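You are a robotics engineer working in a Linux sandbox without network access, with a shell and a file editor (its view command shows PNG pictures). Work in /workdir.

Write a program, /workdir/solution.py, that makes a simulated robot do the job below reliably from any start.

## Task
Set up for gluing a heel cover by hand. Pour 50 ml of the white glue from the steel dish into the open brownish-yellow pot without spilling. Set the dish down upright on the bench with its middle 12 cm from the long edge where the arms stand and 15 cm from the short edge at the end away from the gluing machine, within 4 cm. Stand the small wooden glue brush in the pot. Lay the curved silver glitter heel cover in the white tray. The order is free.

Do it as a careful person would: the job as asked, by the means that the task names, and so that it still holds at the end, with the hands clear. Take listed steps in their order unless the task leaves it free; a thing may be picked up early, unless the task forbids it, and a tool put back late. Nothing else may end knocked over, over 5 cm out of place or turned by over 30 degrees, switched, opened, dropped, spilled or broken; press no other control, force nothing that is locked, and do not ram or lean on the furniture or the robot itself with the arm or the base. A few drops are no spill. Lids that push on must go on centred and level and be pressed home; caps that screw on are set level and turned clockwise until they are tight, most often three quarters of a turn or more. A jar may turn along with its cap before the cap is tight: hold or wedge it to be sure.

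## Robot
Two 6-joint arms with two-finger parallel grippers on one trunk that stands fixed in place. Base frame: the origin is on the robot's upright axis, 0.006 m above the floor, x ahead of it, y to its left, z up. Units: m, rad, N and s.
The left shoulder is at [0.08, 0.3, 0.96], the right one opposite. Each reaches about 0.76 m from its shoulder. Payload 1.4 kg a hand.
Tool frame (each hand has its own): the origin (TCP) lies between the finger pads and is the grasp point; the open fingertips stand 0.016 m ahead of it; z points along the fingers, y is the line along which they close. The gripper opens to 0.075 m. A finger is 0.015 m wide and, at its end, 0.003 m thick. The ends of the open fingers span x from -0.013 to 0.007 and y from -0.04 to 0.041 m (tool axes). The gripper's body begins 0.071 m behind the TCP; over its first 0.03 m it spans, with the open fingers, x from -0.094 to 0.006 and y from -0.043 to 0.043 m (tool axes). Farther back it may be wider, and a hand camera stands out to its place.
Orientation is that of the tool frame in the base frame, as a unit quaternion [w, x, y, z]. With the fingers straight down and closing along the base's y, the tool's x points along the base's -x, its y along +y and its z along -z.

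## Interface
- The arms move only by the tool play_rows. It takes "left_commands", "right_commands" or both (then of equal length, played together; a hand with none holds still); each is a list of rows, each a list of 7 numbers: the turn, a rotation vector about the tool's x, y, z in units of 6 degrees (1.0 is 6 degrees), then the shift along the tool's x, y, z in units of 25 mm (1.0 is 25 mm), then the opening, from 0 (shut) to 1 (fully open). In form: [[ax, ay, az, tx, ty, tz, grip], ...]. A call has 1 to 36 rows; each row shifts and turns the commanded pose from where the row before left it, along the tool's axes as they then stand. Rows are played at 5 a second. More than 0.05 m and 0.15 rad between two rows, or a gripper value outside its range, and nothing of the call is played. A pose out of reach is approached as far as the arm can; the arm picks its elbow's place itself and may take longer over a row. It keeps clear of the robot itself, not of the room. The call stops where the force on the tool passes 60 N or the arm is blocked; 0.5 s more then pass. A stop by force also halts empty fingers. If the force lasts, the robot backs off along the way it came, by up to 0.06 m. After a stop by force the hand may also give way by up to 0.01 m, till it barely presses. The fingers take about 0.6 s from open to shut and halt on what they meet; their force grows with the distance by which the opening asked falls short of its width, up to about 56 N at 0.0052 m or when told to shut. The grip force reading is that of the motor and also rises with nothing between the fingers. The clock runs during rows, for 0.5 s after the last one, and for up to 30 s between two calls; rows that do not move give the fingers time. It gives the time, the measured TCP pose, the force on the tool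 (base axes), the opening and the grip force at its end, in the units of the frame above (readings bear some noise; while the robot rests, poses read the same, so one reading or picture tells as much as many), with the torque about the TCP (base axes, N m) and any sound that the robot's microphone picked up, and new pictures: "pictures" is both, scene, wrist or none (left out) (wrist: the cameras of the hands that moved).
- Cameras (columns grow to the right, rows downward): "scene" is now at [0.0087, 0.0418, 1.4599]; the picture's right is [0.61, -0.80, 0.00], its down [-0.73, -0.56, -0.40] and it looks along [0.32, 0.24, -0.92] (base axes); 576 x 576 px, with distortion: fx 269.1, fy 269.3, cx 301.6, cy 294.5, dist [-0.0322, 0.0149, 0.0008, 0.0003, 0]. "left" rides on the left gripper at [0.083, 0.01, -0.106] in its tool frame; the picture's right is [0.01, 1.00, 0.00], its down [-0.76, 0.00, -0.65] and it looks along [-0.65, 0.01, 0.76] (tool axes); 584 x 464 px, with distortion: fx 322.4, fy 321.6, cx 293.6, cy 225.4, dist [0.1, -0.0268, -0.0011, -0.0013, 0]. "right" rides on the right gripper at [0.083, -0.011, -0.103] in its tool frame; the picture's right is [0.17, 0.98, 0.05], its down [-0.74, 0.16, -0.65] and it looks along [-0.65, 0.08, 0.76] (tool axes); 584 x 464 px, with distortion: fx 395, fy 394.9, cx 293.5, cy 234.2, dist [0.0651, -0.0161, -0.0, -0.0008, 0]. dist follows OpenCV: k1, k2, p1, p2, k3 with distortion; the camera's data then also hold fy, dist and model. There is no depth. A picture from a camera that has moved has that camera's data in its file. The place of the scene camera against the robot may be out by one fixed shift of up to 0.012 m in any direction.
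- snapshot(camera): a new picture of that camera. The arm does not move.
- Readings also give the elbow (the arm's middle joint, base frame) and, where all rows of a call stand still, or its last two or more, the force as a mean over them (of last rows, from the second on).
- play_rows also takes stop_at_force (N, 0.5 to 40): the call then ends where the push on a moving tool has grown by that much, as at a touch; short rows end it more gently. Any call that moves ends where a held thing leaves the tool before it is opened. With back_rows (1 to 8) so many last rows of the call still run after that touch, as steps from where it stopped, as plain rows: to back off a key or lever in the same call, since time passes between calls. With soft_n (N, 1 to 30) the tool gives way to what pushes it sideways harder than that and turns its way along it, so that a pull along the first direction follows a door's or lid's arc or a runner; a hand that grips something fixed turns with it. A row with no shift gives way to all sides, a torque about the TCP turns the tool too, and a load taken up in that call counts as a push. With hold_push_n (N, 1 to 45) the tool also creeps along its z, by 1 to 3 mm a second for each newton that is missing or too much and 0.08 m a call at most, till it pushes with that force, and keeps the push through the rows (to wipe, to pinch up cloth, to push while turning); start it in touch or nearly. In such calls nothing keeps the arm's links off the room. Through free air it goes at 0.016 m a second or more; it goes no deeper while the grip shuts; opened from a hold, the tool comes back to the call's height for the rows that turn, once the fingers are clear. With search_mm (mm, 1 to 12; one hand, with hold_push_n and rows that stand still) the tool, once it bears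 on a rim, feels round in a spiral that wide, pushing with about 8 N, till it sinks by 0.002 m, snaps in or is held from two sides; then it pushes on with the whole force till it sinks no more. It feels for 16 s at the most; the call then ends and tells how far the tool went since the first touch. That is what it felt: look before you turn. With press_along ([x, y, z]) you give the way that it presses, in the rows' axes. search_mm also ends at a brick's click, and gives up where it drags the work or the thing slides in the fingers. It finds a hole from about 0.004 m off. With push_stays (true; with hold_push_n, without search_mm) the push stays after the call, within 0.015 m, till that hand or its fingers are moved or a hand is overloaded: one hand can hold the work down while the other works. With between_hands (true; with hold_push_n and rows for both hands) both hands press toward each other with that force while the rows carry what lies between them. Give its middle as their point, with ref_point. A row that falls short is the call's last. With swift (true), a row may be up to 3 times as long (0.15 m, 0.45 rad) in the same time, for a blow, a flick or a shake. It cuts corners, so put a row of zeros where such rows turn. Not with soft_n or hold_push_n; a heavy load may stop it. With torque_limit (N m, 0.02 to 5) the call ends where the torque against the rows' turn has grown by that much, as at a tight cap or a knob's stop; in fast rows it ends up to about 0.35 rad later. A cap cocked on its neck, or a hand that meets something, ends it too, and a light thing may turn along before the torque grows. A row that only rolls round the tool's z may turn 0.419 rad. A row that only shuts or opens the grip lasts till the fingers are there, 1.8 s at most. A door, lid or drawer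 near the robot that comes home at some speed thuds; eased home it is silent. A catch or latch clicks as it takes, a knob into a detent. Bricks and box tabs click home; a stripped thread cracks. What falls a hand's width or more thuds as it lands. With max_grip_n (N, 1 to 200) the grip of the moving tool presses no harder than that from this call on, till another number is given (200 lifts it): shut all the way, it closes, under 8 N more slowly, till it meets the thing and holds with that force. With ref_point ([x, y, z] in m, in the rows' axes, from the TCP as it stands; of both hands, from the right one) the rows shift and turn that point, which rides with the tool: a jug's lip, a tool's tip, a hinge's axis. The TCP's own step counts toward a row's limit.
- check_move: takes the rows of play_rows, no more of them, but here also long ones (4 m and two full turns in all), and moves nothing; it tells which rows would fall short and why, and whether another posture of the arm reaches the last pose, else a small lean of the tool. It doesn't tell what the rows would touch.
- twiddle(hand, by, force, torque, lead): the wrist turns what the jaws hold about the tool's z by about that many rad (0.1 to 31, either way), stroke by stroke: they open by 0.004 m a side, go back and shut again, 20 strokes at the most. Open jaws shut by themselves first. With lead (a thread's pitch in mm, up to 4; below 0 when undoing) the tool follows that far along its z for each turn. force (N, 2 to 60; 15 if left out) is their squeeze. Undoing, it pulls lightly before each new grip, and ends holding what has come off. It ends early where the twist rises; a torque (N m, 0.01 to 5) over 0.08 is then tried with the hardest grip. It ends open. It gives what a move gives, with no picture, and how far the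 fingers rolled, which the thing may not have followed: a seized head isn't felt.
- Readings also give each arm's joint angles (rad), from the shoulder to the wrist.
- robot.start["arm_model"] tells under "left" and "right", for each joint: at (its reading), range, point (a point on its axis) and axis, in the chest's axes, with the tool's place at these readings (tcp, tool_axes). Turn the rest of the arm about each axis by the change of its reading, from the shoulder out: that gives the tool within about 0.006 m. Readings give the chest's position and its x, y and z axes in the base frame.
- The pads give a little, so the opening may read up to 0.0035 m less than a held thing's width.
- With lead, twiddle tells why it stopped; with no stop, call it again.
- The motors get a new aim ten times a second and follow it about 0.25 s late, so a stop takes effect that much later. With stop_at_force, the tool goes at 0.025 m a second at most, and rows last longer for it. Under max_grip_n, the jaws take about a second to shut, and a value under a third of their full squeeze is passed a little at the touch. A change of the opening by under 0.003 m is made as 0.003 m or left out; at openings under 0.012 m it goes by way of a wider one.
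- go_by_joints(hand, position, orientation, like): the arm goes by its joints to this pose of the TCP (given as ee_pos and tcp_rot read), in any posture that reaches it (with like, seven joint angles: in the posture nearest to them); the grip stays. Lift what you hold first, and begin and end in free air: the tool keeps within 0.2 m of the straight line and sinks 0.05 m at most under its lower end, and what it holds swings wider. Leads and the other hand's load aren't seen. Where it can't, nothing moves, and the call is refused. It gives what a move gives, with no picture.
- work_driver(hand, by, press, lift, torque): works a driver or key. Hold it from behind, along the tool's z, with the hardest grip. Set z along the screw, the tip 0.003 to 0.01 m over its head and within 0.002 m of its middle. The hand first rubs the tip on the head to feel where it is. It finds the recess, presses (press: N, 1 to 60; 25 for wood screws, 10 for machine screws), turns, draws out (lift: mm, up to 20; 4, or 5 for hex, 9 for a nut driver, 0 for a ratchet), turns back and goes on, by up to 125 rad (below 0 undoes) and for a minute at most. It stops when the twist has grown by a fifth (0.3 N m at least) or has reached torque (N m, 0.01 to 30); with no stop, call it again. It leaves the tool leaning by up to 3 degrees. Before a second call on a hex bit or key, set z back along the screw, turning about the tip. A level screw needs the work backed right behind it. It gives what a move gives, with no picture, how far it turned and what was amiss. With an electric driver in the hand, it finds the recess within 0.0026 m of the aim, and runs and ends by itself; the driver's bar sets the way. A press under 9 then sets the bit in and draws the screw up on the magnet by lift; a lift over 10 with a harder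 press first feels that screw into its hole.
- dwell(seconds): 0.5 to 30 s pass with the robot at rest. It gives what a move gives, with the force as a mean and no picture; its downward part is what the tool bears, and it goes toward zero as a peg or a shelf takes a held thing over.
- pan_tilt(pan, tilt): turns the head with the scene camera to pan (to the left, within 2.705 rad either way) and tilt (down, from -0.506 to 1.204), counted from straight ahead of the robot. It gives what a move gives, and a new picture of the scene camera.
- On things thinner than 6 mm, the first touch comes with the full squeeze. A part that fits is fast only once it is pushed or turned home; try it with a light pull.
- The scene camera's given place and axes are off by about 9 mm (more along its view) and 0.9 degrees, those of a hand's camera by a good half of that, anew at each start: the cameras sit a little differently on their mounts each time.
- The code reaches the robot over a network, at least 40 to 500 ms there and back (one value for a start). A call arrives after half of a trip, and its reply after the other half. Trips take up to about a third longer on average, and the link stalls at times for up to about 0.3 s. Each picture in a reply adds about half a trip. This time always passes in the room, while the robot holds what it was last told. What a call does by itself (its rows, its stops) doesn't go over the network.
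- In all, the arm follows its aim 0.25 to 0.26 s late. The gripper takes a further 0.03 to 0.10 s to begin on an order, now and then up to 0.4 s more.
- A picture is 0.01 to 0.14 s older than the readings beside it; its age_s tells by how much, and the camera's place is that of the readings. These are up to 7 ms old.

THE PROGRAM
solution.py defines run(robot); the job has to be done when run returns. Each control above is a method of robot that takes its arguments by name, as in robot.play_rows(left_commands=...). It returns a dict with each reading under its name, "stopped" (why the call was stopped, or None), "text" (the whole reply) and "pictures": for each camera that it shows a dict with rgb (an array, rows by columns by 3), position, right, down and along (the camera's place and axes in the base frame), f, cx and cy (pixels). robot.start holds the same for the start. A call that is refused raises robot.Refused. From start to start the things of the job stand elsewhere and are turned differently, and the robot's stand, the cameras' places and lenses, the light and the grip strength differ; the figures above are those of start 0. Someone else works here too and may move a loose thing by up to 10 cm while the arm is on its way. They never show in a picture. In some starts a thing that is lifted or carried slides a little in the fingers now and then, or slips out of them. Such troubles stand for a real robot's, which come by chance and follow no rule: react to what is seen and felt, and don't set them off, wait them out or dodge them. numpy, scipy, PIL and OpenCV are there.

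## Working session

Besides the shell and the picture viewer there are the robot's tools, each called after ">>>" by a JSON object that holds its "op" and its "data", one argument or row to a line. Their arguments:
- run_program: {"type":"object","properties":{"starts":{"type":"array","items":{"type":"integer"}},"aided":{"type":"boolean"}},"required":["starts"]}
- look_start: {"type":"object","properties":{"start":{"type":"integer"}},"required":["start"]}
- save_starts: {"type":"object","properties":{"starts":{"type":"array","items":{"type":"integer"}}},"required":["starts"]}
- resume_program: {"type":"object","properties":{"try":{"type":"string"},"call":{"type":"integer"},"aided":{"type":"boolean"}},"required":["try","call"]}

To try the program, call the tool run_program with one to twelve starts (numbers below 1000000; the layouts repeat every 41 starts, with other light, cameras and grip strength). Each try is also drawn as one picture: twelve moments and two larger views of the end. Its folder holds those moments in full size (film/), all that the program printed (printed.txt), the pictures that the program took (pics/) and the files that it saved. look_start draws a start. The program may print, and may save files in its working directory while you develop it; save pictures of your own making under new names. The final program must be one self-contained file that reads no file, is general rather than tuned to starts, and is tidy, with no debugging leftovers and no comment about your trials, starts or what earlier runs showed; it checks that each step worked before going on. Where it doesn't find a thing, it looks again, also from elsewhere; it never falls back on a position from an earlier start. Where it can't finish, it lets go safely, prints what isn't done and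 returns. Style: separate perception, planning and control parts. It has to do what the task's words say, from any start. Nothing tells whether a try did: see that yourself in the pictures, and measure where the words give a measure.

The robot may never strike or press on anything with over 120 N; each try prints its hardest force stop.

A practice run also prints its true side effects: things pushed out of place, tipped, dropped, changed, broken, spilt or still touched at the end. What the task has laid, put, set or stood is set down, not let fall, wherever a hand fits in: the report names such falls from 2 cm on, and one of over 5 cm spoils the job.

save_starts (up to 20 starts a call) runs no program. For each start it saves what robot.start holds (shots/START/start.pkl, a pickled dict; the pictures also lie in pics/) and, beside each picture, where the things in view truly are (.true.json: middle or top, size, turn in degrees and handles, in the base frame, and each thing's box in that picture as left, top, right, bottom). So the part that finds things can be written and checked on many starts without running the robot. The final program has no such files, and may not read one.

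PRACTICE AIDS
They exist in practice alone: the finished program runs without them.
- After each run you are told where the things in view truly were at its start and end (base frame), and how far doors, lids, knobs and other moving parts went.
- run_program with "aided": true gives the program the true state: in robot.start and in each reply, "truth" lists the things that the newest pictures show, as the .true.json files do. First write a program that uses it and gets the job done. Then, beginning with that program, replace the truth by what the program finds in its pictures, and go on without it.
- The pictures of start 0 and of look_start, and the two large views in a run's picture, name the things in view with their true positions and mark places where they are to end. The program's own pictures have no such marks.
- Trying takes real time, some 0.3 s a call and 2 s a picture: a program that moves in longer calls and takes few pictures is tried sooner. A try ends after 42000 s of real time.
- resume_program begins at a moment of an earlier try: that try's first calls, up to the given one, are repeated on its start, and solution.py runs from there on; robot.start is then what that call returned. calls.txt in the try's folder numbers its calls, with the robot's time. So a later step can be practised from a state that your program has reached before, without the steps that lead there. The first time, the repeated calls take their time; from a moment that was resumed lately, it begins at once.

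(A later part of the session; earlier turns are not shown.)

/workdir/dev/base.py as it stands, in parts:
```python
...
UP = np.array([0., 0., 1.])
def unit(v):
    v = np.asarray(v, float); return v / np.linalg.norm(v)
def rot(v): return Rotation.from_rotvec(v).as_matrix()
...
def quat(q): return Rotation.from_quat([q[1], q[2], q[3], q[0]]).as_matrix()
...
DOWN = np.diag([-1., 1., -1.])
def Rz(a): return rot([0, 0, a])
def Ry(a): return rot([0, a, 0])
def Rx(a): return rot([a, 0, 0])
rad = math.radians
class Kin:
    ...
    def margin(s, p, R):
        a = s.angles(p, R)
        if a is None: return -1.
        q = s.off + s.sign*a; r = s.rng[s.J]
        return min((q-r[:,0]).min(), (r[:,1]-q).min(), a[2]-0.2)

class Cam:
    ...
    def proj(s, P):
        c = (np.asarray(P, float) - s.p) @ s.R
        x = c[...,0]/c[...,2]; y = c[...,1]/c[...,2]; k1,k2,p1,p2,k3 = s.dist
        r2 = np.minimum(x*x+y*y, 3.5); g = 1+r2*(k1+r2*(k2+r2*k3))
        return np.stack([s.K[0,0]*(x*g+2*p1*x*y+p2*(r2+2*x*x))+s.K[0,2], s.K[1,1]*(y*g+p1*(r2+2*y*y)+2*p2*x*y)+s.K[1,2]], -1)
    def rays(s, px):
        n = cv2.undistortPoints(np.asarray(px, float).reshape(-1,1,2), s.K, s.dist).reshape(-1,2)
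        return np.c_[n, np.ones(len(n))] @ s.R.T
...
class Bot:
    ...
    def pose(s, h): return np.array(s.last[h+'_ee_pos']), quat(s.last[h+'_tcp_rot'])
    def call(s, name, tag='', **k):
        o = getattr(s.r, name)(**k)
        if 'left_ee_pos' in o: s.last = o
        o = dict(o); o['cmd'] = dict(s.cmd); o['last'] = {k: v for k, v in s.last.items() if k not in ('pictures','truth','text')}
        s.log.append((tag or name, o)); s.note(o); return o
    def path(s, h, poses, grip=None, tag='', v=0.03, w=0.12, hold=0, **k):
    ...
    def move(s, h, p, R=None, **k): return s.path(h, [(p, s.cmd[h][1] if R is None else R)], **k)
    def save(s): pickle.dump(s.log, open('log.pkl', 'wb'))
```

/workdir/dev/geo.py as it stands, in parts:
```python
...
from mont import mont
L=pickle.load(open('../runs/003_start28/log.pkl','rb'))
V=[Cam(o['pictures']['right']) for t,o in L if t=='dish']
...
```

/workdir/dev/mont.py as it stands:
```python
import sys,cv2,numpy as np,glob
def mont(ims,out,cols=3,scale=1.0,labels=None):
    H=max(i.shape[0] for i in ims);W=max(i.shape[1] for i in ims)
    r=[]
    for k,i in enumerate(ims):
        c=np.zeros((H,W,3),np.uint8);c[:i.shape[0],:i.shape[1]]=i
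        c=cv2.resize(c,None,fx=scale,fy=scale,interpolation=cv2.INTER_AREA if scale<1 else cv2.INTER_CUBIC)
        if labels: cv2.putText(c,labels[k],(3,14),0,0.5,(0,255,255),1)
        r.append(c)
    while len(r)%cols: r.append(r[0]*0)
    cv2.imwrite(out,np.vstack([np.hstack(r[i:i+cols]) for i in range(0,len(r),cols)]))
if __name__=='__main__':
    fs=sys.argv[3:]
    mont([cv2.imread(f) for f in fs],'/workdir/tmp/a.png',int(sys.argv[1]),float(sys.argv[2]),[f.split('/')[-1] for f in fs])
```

View /workdir/tmp/a.png

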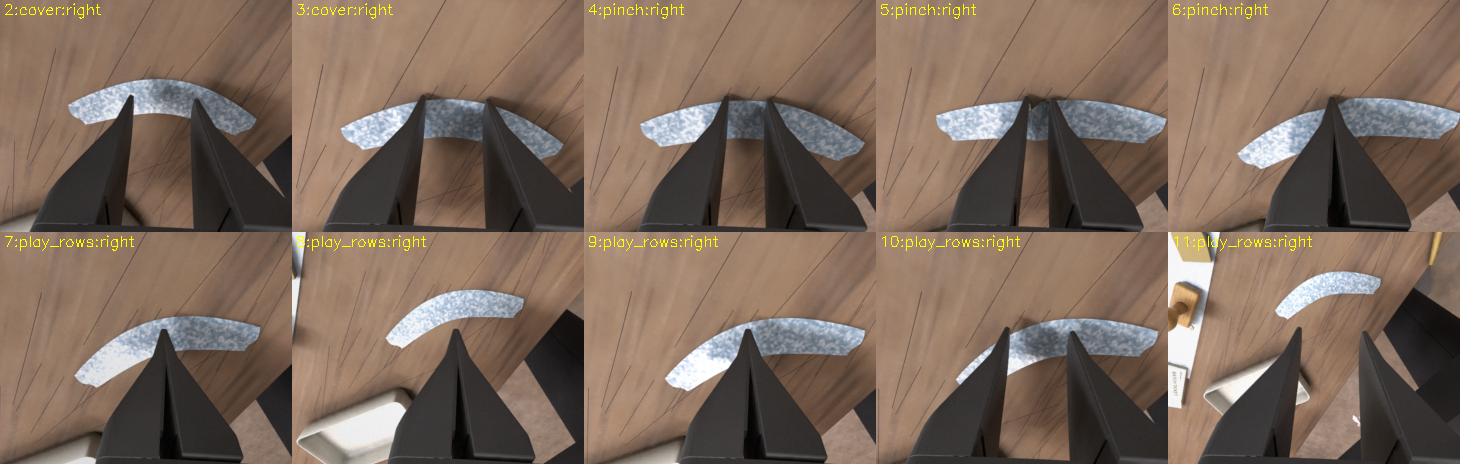

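View /workdir/tmp/b.png

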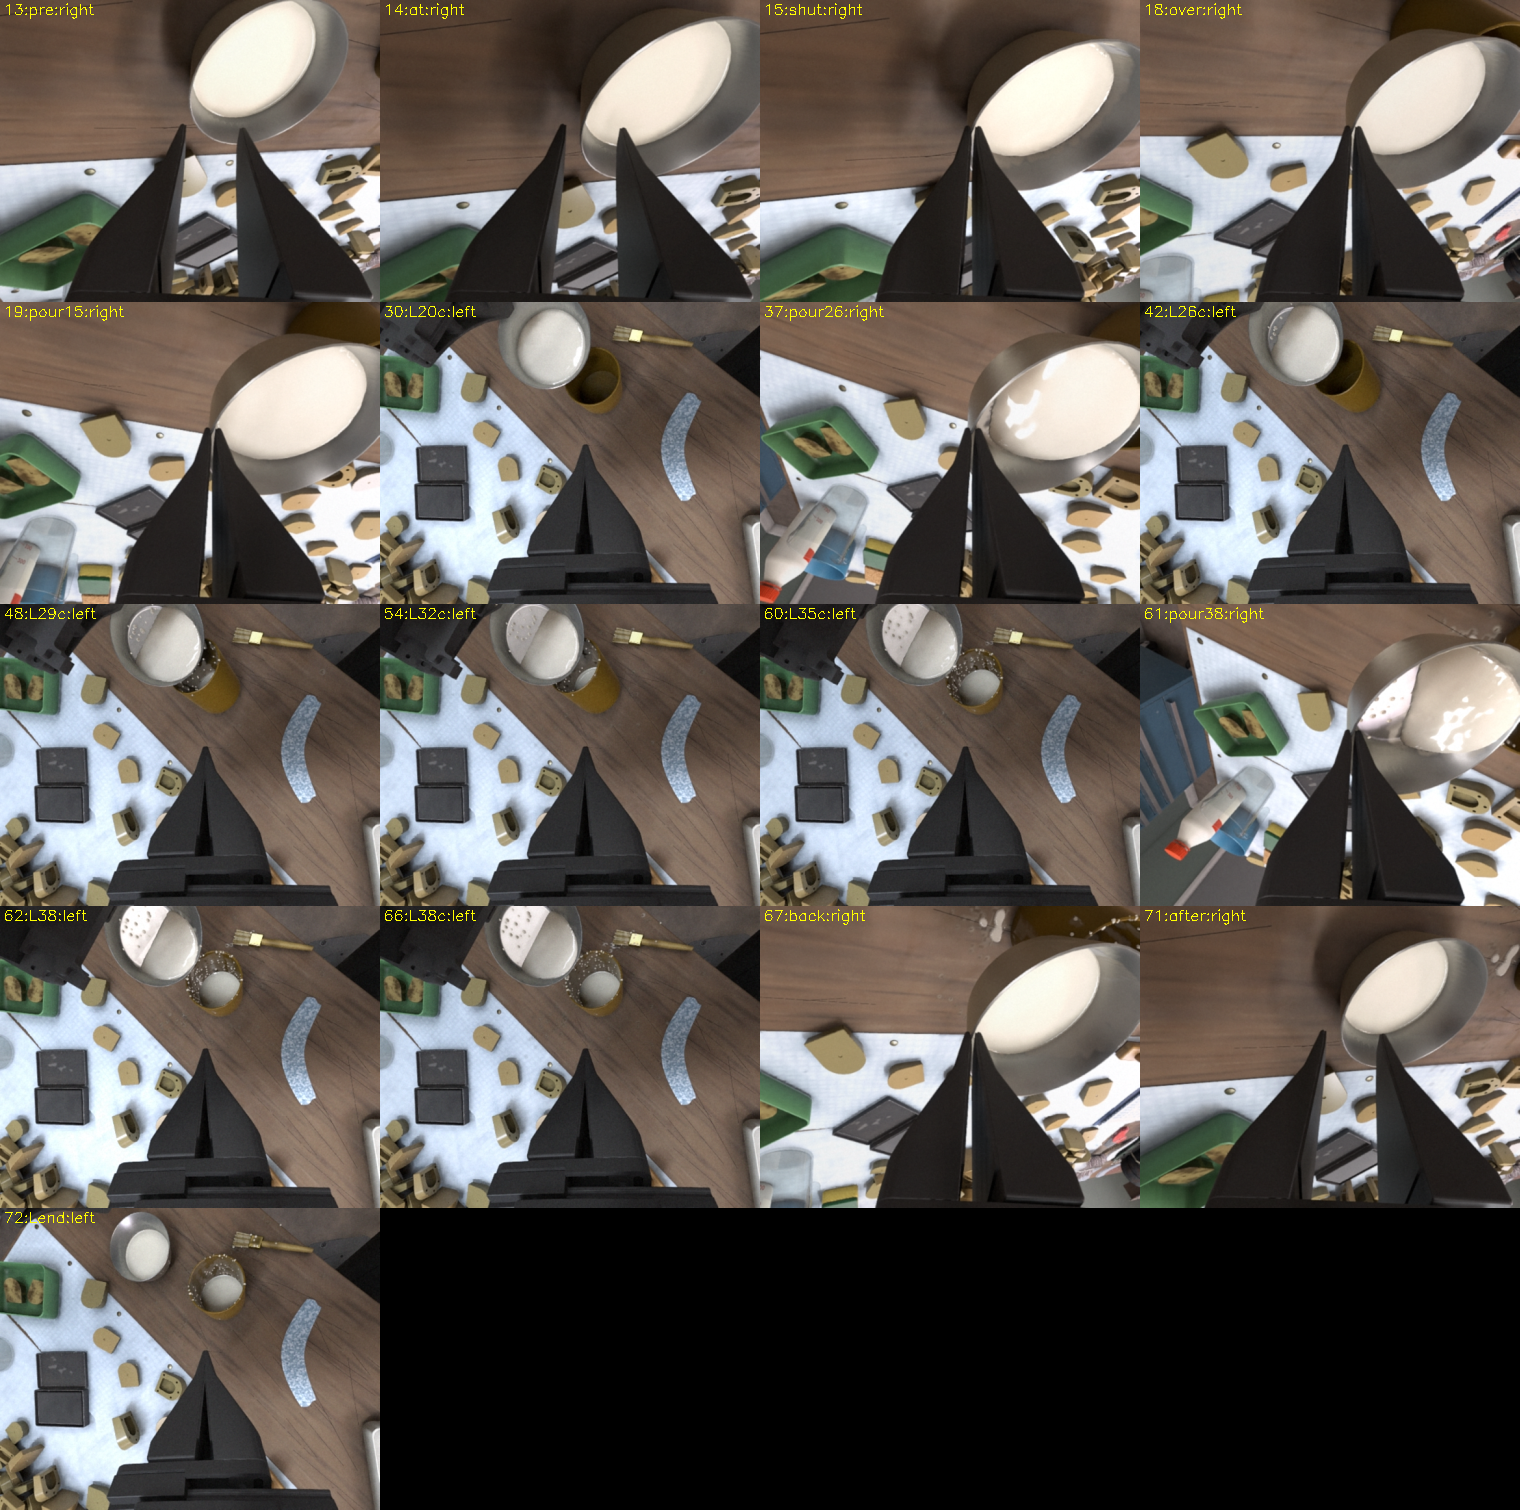

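```bash
cd /workdir/dev; python3 -c "
import pickle,cv2
from mont import mont
L=pickle.load(open('../runs/004_start28/log.pkl','rb'))
ims=[];lab=[]
for i,(t,o) in enumerate(L):
    if t.startswith('L') and i>30:
        ims.append(o['pictures']['left']['rgb'][0:200,180:420,::-1]);lab.append(t)
mont(ims,'../tmp/a.png',5,1.4,lab)
for i,(t,o) in enumerate(L):
    x=[l for l in o['text'].split('\n') if not l.startswith(('left_','right_','chest','head','clock','right joints','left joints'))]
    if x and not t.startswith('L'): print(i,t,x)
    if t.startswith('pour'): print(t,[(x['tilt'],x['foot_top_z'],x['centre']) for x in o['truth'] if x['name'] in ('steel glue dish','yellow glue pot')])
print(L[30][1]['text'])
mont([L[i][1]['pictures']['right']['rgb'][...,::-1] for i in (5,61,71)],'../tmp/b.png',3,1.)
"
```

```text
pour15 [(10, [0.795, 0.858], [0.394, -0.205, 0.826]), (0, [0.718, 0.801], [0.377, -0.148, 0.76])]
pour20 [(14, [0.793, 0.863], [0.394, -0.205, 0.828]), (1, [0.718, 0.803], [0.377, -0.149, 0.761])]
pour23 [(20, [0.789, 0.871], [0.396, -0.21, 0.83]), (8, [0.717, 0.81], [0.378, -0.154, 0.764])]
pour26 [(25, [0.784, 0.877], [0.399, -0.216, 0.83]), (15, [0.717, 0.816], [0.38, -0.159, 0.767])]
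pour29 [(30, [0.779, 0.88], [0.397, -0.218, 0.83]), (20, [0.716, 0.82], [0.38, -0.163, 0.768])]
pour32 [(33, [0.778, 0.883], [0.396, -0.219, 0.831]), (20, [0.716, 0.821], [0.38, -0.163, 0.768])]
pour35 [(36, [0.782, 0.892], [0.397, -0.218, 0.837]), (0, [0.718, 0.801], [0.375, -0.149, 0.76])]
pour38 [(39, [0.784, 0.897], [0.397, -0.219, 0.841]), (0, [0.718, 0.801], [0.375, -0.149, 0.76])]
taken
```

View /workdir/tmp/a.png

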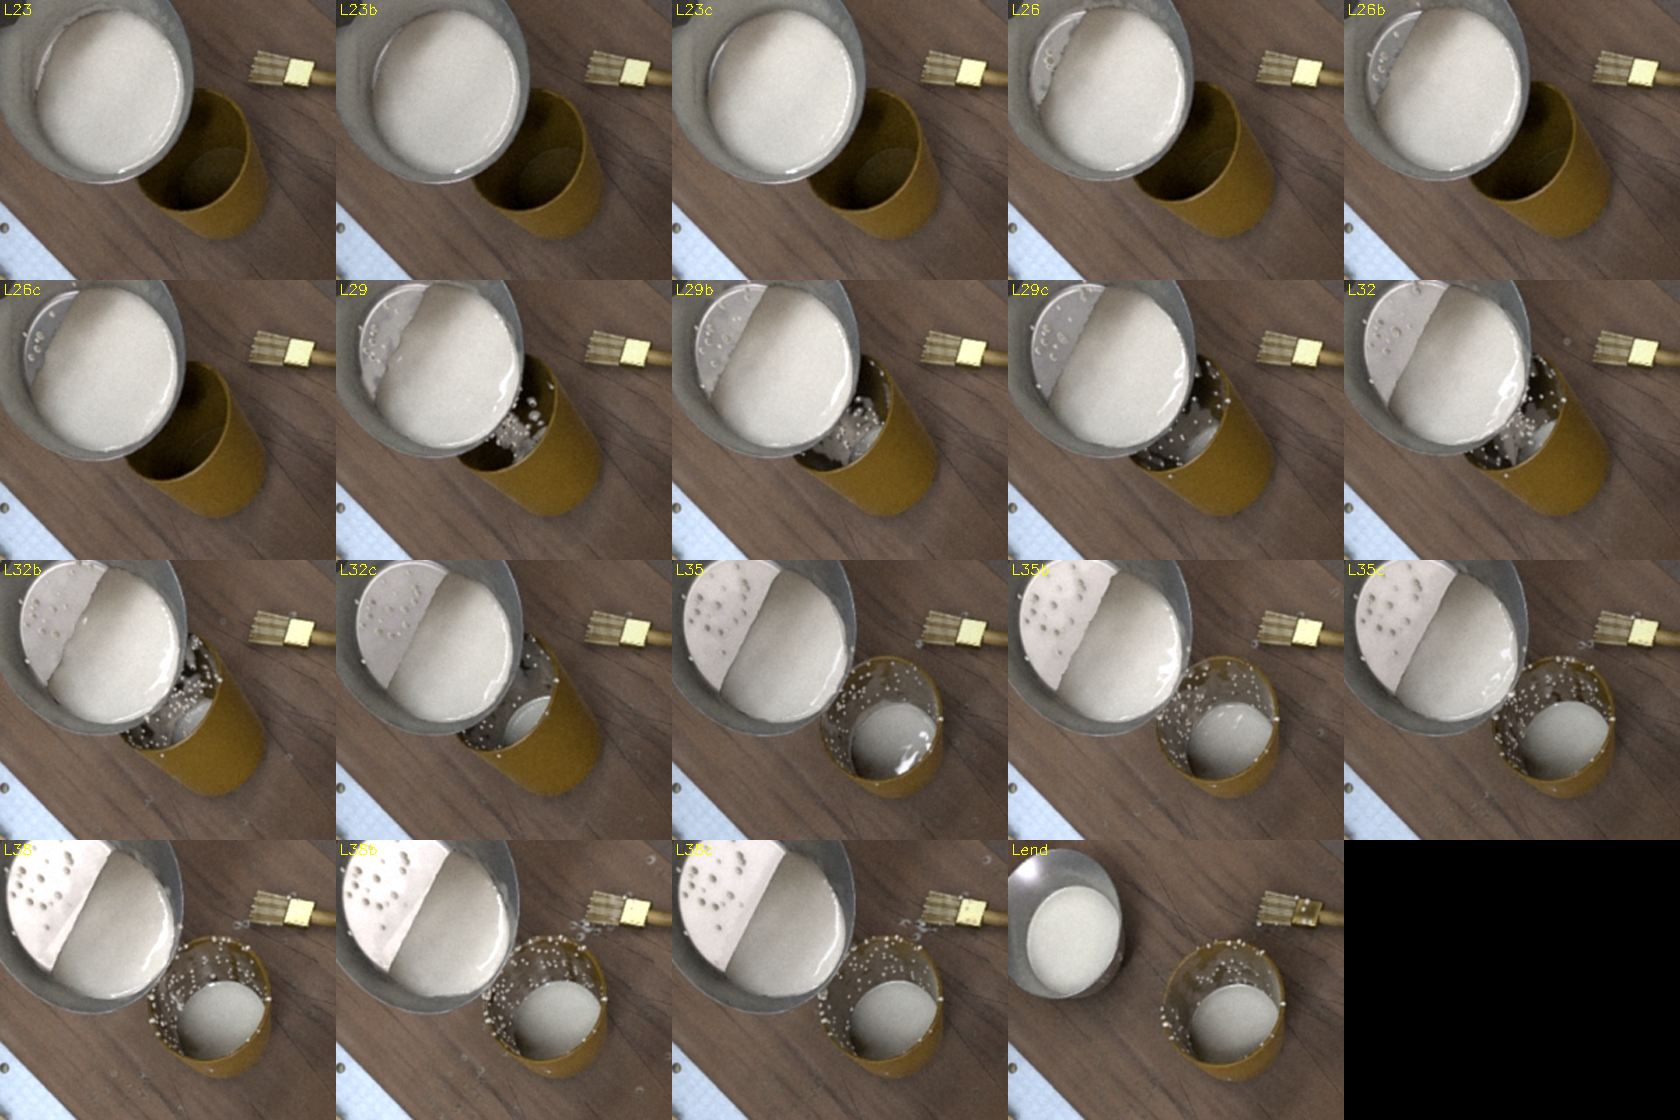

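View /workdir/tmp/b.png

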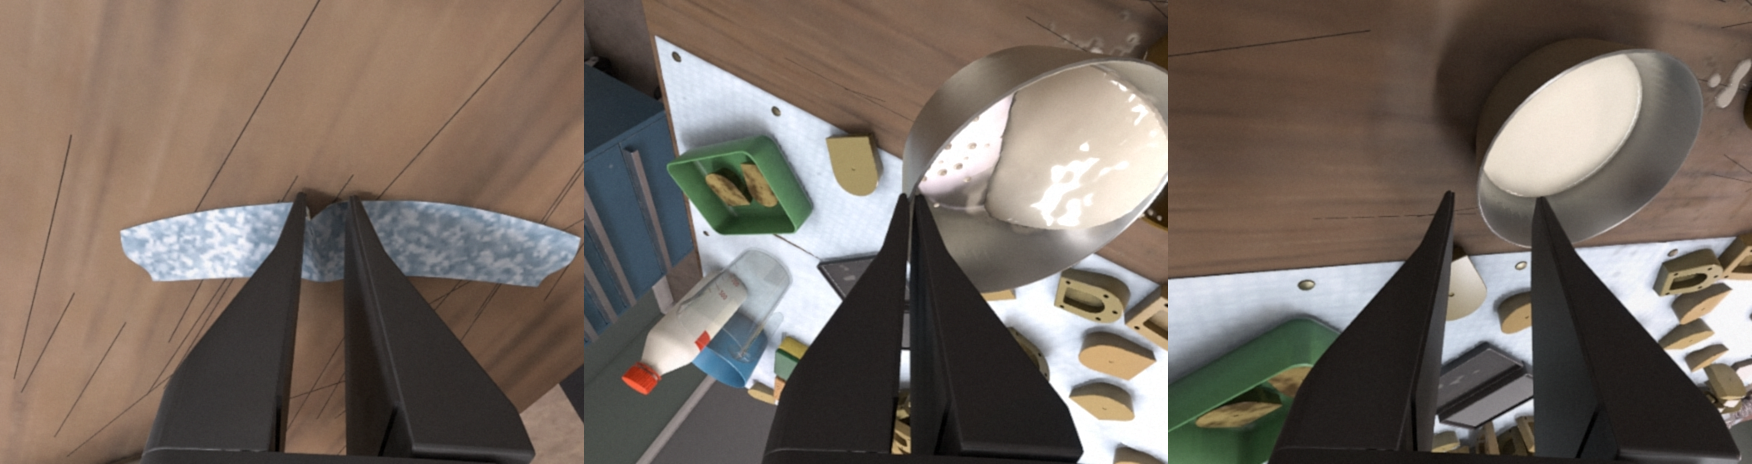

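```bash
cd /workdir/dev; cat > geo2.py <<'E'
from base import *
from mont import mont
def circle(c,n,r,d,a):
    e1=unit(np.cross([0,1,0],n)); e2=np.cross(n,e1)
    return c-n*d+r*(np.cos(a)[:,None]*e1+np.sin(a)[:,None]*e2)
def sample(im,px): return cv2.remap(im,px[...,0].astype(np.float32),px[...,1].astype(np.float32),cv2.INTER_CUBIC,borderMode=cv2.BORDER_REPLICATE)
A=np.linspace(0,2*np.pi,120,endpoint=False)
def edges(c,px,w):
    t=np.roll(px,-1,0)-np.roll(px,1,0); n=np.c_[t[:,1],-t[:,0]]; n/=np.linalg.norm(n,axis=1)[:,None]
    s=np.arange(-w,w+.01,.25); P=px[:,None]+s[None,:,None]*n[:,None]
    g=np.linalg.norm(sample(c.lab,P+n[:,None])-sample(c.lab,P-n[:,None]),axis=2)
    k=g.argmax(1); ok=(g.max(1)>2)&(k>0)&(k<len(s)-1)&(px[:,1]>3)&(px[:,0]<580)
    return px+s[k][:,None]*n,n,ok
def fitrim(c,C0,N0,R0,pts):
    c.lab=cv2.cvtColor(c.rgb.astype(np.float32)/255,cv2.COLOR_RGB2Lab)
    nrm=lambda x: rot([x[3],x[4],0])@N0
    def f(x):
        d=c.rays(pts);N=nrm(x);Q=c.p+d*(((C0+x[:3]-c.p)@N)/(d@N))[:,None]
        return np.r_[(np.linalg.norm(Q-C0-x[:3],axis=1)-R0)*2000,x[3:]*5,x[:3]*20]
    x=least_squares(f,np.zeros(5)).x
    for w in (3,2,2,1.5):
        e,n,ok=edges(c,c.proj(circle(C0+x[:3],nrm(x),R0,0,A)),w)
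        s=least_squares(lambda x:((c.proj(circle(C0+x[:3],nrm(x),R0,0,A))-e)*n).sum(1)[ok],x,loss='soft_l1',f_scale=.3,x_scale=.01);x=s.x
    print(x[:3]*1000,np.degrees(x[3:]),np.median(abs(s.fun)))
    return C0+x[:3],nrm(x)
def unwrap(c,C,N,R,slope,H,k=4):
    a=np.linspace(0,2*np.pi,500); d=np.arange(-.002,H,.001/k)
    im=sample(c.rgb,c.proj(np.array([circle(C,N,R-slope*z,z,a) for z in d])))[...,::-1].copy()
    im=(255*(im/255.)**.6).astype(np.uint8)
    for z in range(0,int(H*1000),5):
        y=(z+2)*k
        for x in range(0,500,50): cv2.line(im,(x,y),(x+4,y),(0,255,0))
        cv2.putText(im,str(z),(6,y+4),0,.35,(0,0,255))
    return im
if __name__=='__main__':
    L3=pickle.load(open('../runs/003_start28/log.pkl','rb'));L=pickle.load(open('../runs/004_start28/log.pkl','rb'))
    ims=[]
    c=Cam([o for t,o in L3 if t=='pot'][0]['pictures']['right'])
    C,N=fitrim(c,np.array([.377,-.148,.801]),UP,.035,np.array([(165,1000-836),(303,1000-836),(235,942-836),(240,1061-836),(285,961-836),(185,960-836)])/.9); ims.append(unwrap(c,C,N,.033,0,.1))
    c=Cam(L[72][1]['pictures']['left'])
    C,N=fitrim(c,np.array([.374,-.145,.801]),UP,.035,(np.array([(1162,1010),(1283,1000),(1228,940),(1225,1064),(1180,962),(1266,1045)])-[1008,840])/1.4+[180,0]); ims.append(unwrap(c,C,N,.033,0,.1))
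    c=Cam(L[17][1]['pictures']['left']); 
    C,N=fitrim(c,np.array([.374,-.145,.801]),UP,.035,(np.array([(1162,1010),(1283,1000),(1228,940),(1225,1064),(1180,962),(1266,1045)])-[1008,840])/1.4+[175,0]); ims.append(unwrap(c,C,N,.033,0,.1))
    c=Cam(L[71][1]['pictures']['right'])
    C,N=fitrim(c,np.array([.425,-.284,.758]),UP,.049,np.array([(1477,198),(1702,110),(1630,52),(1545,247),(1540,87),(1640,205)])-[1168,0]); ims.append(unwrap(c,C,N,.048,.31,.05,8))
    c=Cam(L[54][1]['pictures']['left'])
    C,N=fitrim(c,np.array([.394,-.209,.848]),Rx(-rad(33))@UP,.049,(np.array([(187,640),(90,737),(20,705),(150,715),(165,575),(-2,650)])-[0,560])/1.4+[180,0]); ims.append(unwrap(c,C,N,.048,.31,.05,8))
    c=Cam([o for t,o in L3 if t=='dish'][4]['pictures']['right'])
    C,N=fitrim(c,np.array([.419,-.294,.758]),UP,.049,(np.array([(534,760),(859,790),(660,693),(730,856),(800,722),(640,845)])-[455,462])/1.4+[75,0]); ims.append(unwrap(c,C,N,.049,.31,.05,8))
    mont(ims,'../tmp/a.png',3,1.)
    for sl,Rt,H in [(.31,.048,.037)]:
        x,y=np.meshgrid(*[np.linspace(-Rt,Rt,401)]*2); r=np.hypot(x,y); fl=np.maximum(-H,(r-Rt)/sl); dA=(2*Rt/400)**2
        print([(d,round(np.maximum(-d/1000-fl,0)[r<Rt].sum()*dA*1e6,1)) for d in (21,25,28,29,30,31)])
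        print([(t,round(np.maximum(-(Rt-x)*math.tan(rad(t))-fl,0)[r<Rt].sum()*dA*1e6,1)) for t in range(15,56,3)])
E
python3 geo2.py | sed 's/np.float64//g'
```

```text
[-3.1212 10.4204 11.1511] [-0.8026 -3.6293] 0.21612575949044552
[ -0.33   -19.4386   0.7337] [-0.0871  5.143 ] 0.31600199557550224
[  2.3297 -20.4761   4.2766] [ 2.1579 -1.1902] 0.242918853790495
[ -1.9549 -11.7747   7.2478] [-2.6209 -4.7655] 0.2956529205497229
[  3.2151 -15.3961  -0.2698] [ 24.8621 -10.3894] 0.3874514144593989
[-4.8607  5.1326 18.1243] [-0.3887 -5.6987] 0.3751077484110361
[(21, (76.6)), (25, (55.6)), (28, (40.7)), (29, (35.9)), (30, (31.1)), (31, (26.5))]
[(15, (126.3)), (18, (111.2)), (21, (96.3)), (24, (81.6)), (27, (67.9)), (30, (56.3)), (33, (46.6)), (36, (38.5)), (39, (31.7)), (42, (25.9)), (45, (21.0)), (48, (16.9)), (51, (13.3)), (54, (10.2))]
```

View /workdir/tmp/a.png

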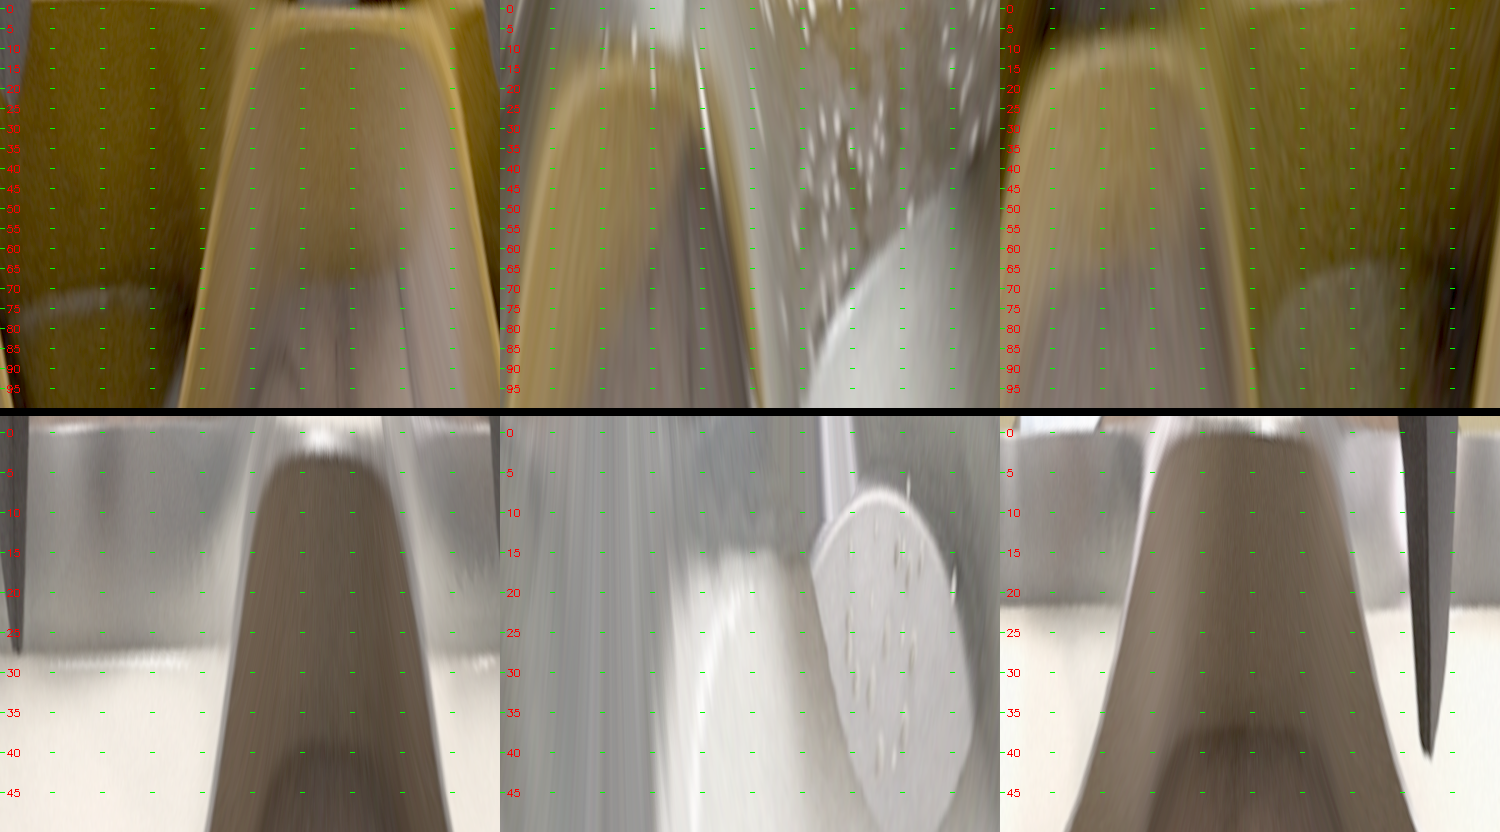

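```bash
cd /workdir/dev; cat > tips.py <<'E'
from base import *
from mont import mont
ims=[]
acc={}
for s in range(40):
  d=pickle.load(open(f'../shots/{s}/start.pkl','rb'))
  for h in ('left','right'):
    c=Cam(d['pictures'][h]);R=quat(d[h+'_tcp_rot']);p=np.array(d[h+'_ee_pos'])
    # rectify on the plane through the tips that faces the camera
    e=unit([-0.82,0,-0.57]); yy,ee=np.meshgrid(np.arange(-.07,.07,.0002),np.arange(-.015,.045,.0002))
    P=np.array([0,0,.016])+yy[...,None]*[0,1,0]+ee[...,None]*e
    px=c.proj(p+P@R.T).astype(np.float32)
    im=cv2.remap(c.rgb,px[...,0],px[...,1],cv2.INTER_CUBIC)[...,::-1].copy()
    im=(255*(im/255.)**.7).astype(np.uint8)
    for y in (-.0375,.0375): cv2.circle(im,(int((y+.07)/.0002),75),2,(0,0,255),-1)
    if s<6: ims.append(im)
mont(ims,'../tmp/a.png',3,.7)
E
python3 tips.py
cat > e3.py <<'E'
def run(robot):
    b = Bot(robot); t0 = time.time()
    try: go(b)
    finally: b.save(); print('wall', time.time()-t0)
def mount(b, h):
    c = Cam(b.r.start['pictures'][h]); p0 = np.array(b.r.start[h+'_ee_pos']); R0 = quat(b.r.start[h+'_tcp_rot'])
    return R0.T @ (c.p - p0), R0.T @ c.R
def look_pose(b, h, target, height, rolls=(0,), pitch=0):
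    base = b.kin[h].pt[0]; az = math.atan2(target[1]-base[1], target[0]-base[0]); tc, Rc = mount(b, h)
    for g in np.arange(pitch, 1.0, .05):
        for ro in rolls:
            R = Rz(az) @ Ry(-g) @ DOWN @ Rz(ro); d = R @ unit([-.38, 0, .92])
            cam = target - d*(height - 0 + (R @ tc)[2])/-d[2]; p = cam - R @ tc
            if b.kin[h].margin(p, R) > .12: return p, R
def go(b):
    h = 'right'; T = b.T
    for hh in ('left', 'right'): b.move(hh, b.cmd[hh][0]*[1,1,0]+[0,0,1.0], DOWN)
    b.move('left', [0.36, 0.33, 1.02], Ry(-.2) @ DOWN)
    b.move(h, [0.25, -0.58, 1.02], Rz(-1.0) @ Ry(-.2) @ DOWN, hold=1)
    pot = np.array(T['yellow glue pot']['centre']); dish = np.array(T['steel glue dish']['centre']); zb = T['steel glue dish']['foot_top_z'][0]
    b.call('pan_tilt', 'scene', pan=-0.2, tilt=1.0)
    for tg, tag, hs in [(dish, 'dish', [(.2,0),(.13,0),(.13,1.),(.13,-1.2),(.09,0)]), (pot, 'pot', [(.17,0),(.1,0),(.1,1.2)]), (np.array(T['glue brush']['centre']), 'brush', [(.14,0)]), (np.array(T['white work tray']['centre']), 'tray', [(.14,0)])]:
        for hgt, ro in hs:
            x = look_pose(b, h, tg, hgt, (ro,))
            if x: b.move(h, *x, hold=1, pictures='wrist', tag=tag, v=.04, w=.14)
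    tc, Rc = mount(b, h)
    for wid, depth in [(.05, .018), (.032, .018), (.05, .008)]:
        cv = T['long glitter heel cover']
        oc = np.array(cv['own_corners']); c = np.array(cv['centre']); L = unit(oc[1]-oc[2]); c[2] = zb
        a = math.atan2(L[1], L[0]) - math.pi/2
        a = (a - 0.6 + math.pi/2) % math.pi - math.pi/2 + 0.6
        R = Rz(a) @ DOWN; g = c
        b.move(h, g + [0,0,.14], R, grip=wid/.075)
        for k in range(2):
            o = b.move(h, g + [0,0,.03], R, hold=2, pictures='wrist', tag='cover')
            cam = Cam(o['pictures'][h]); im = cam.rgb.astype(int)
            m = cv2.morphologyEx(((im[...,2] > np.median(im[:200,:,2])*1.5)).astype(np.uint8), cv2.MORPH_CLOSE, np.ones((7,7)))
            p, Q = b.pose(h); xs = np.arange(-.04, .04, .0005)
            px = cam.proj(np.r_[p[:2], zb] + xs[:,None]*R[:,0]).round().astype(int)
            on = xs[m[px[:,1], px[:,0]] > 0]; print('cover span', on.min(), on.max())
            g = g + R[:,0]*((on.min()+on.max())/2 - .007)
        o = b.move(h, g + [0,0,.018-depth], R, v=0.005, hold=2, pictures='wrist', tag='press')
        b.path(h, [], hold=2, grip=0, tag='pinch', pictures='wrist')
        b.move(h, g+[0,0,.13], v=0.015, pictures='both', tag='lift')
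        print(T['long glitter heel cover'])
        b.move(h, g+[0,0,.02], v=0.01, pictures='wrist', tag='lower')
        b.path(h, [], hold=2, grip=0.6)
        b.move(h, g+[0,0,.14], pictures='wrist', tag='left')
        print(T['long glitter heel cover'])
E
cat base.py e3.py > ../solution.py
```

```text
(no output)
```

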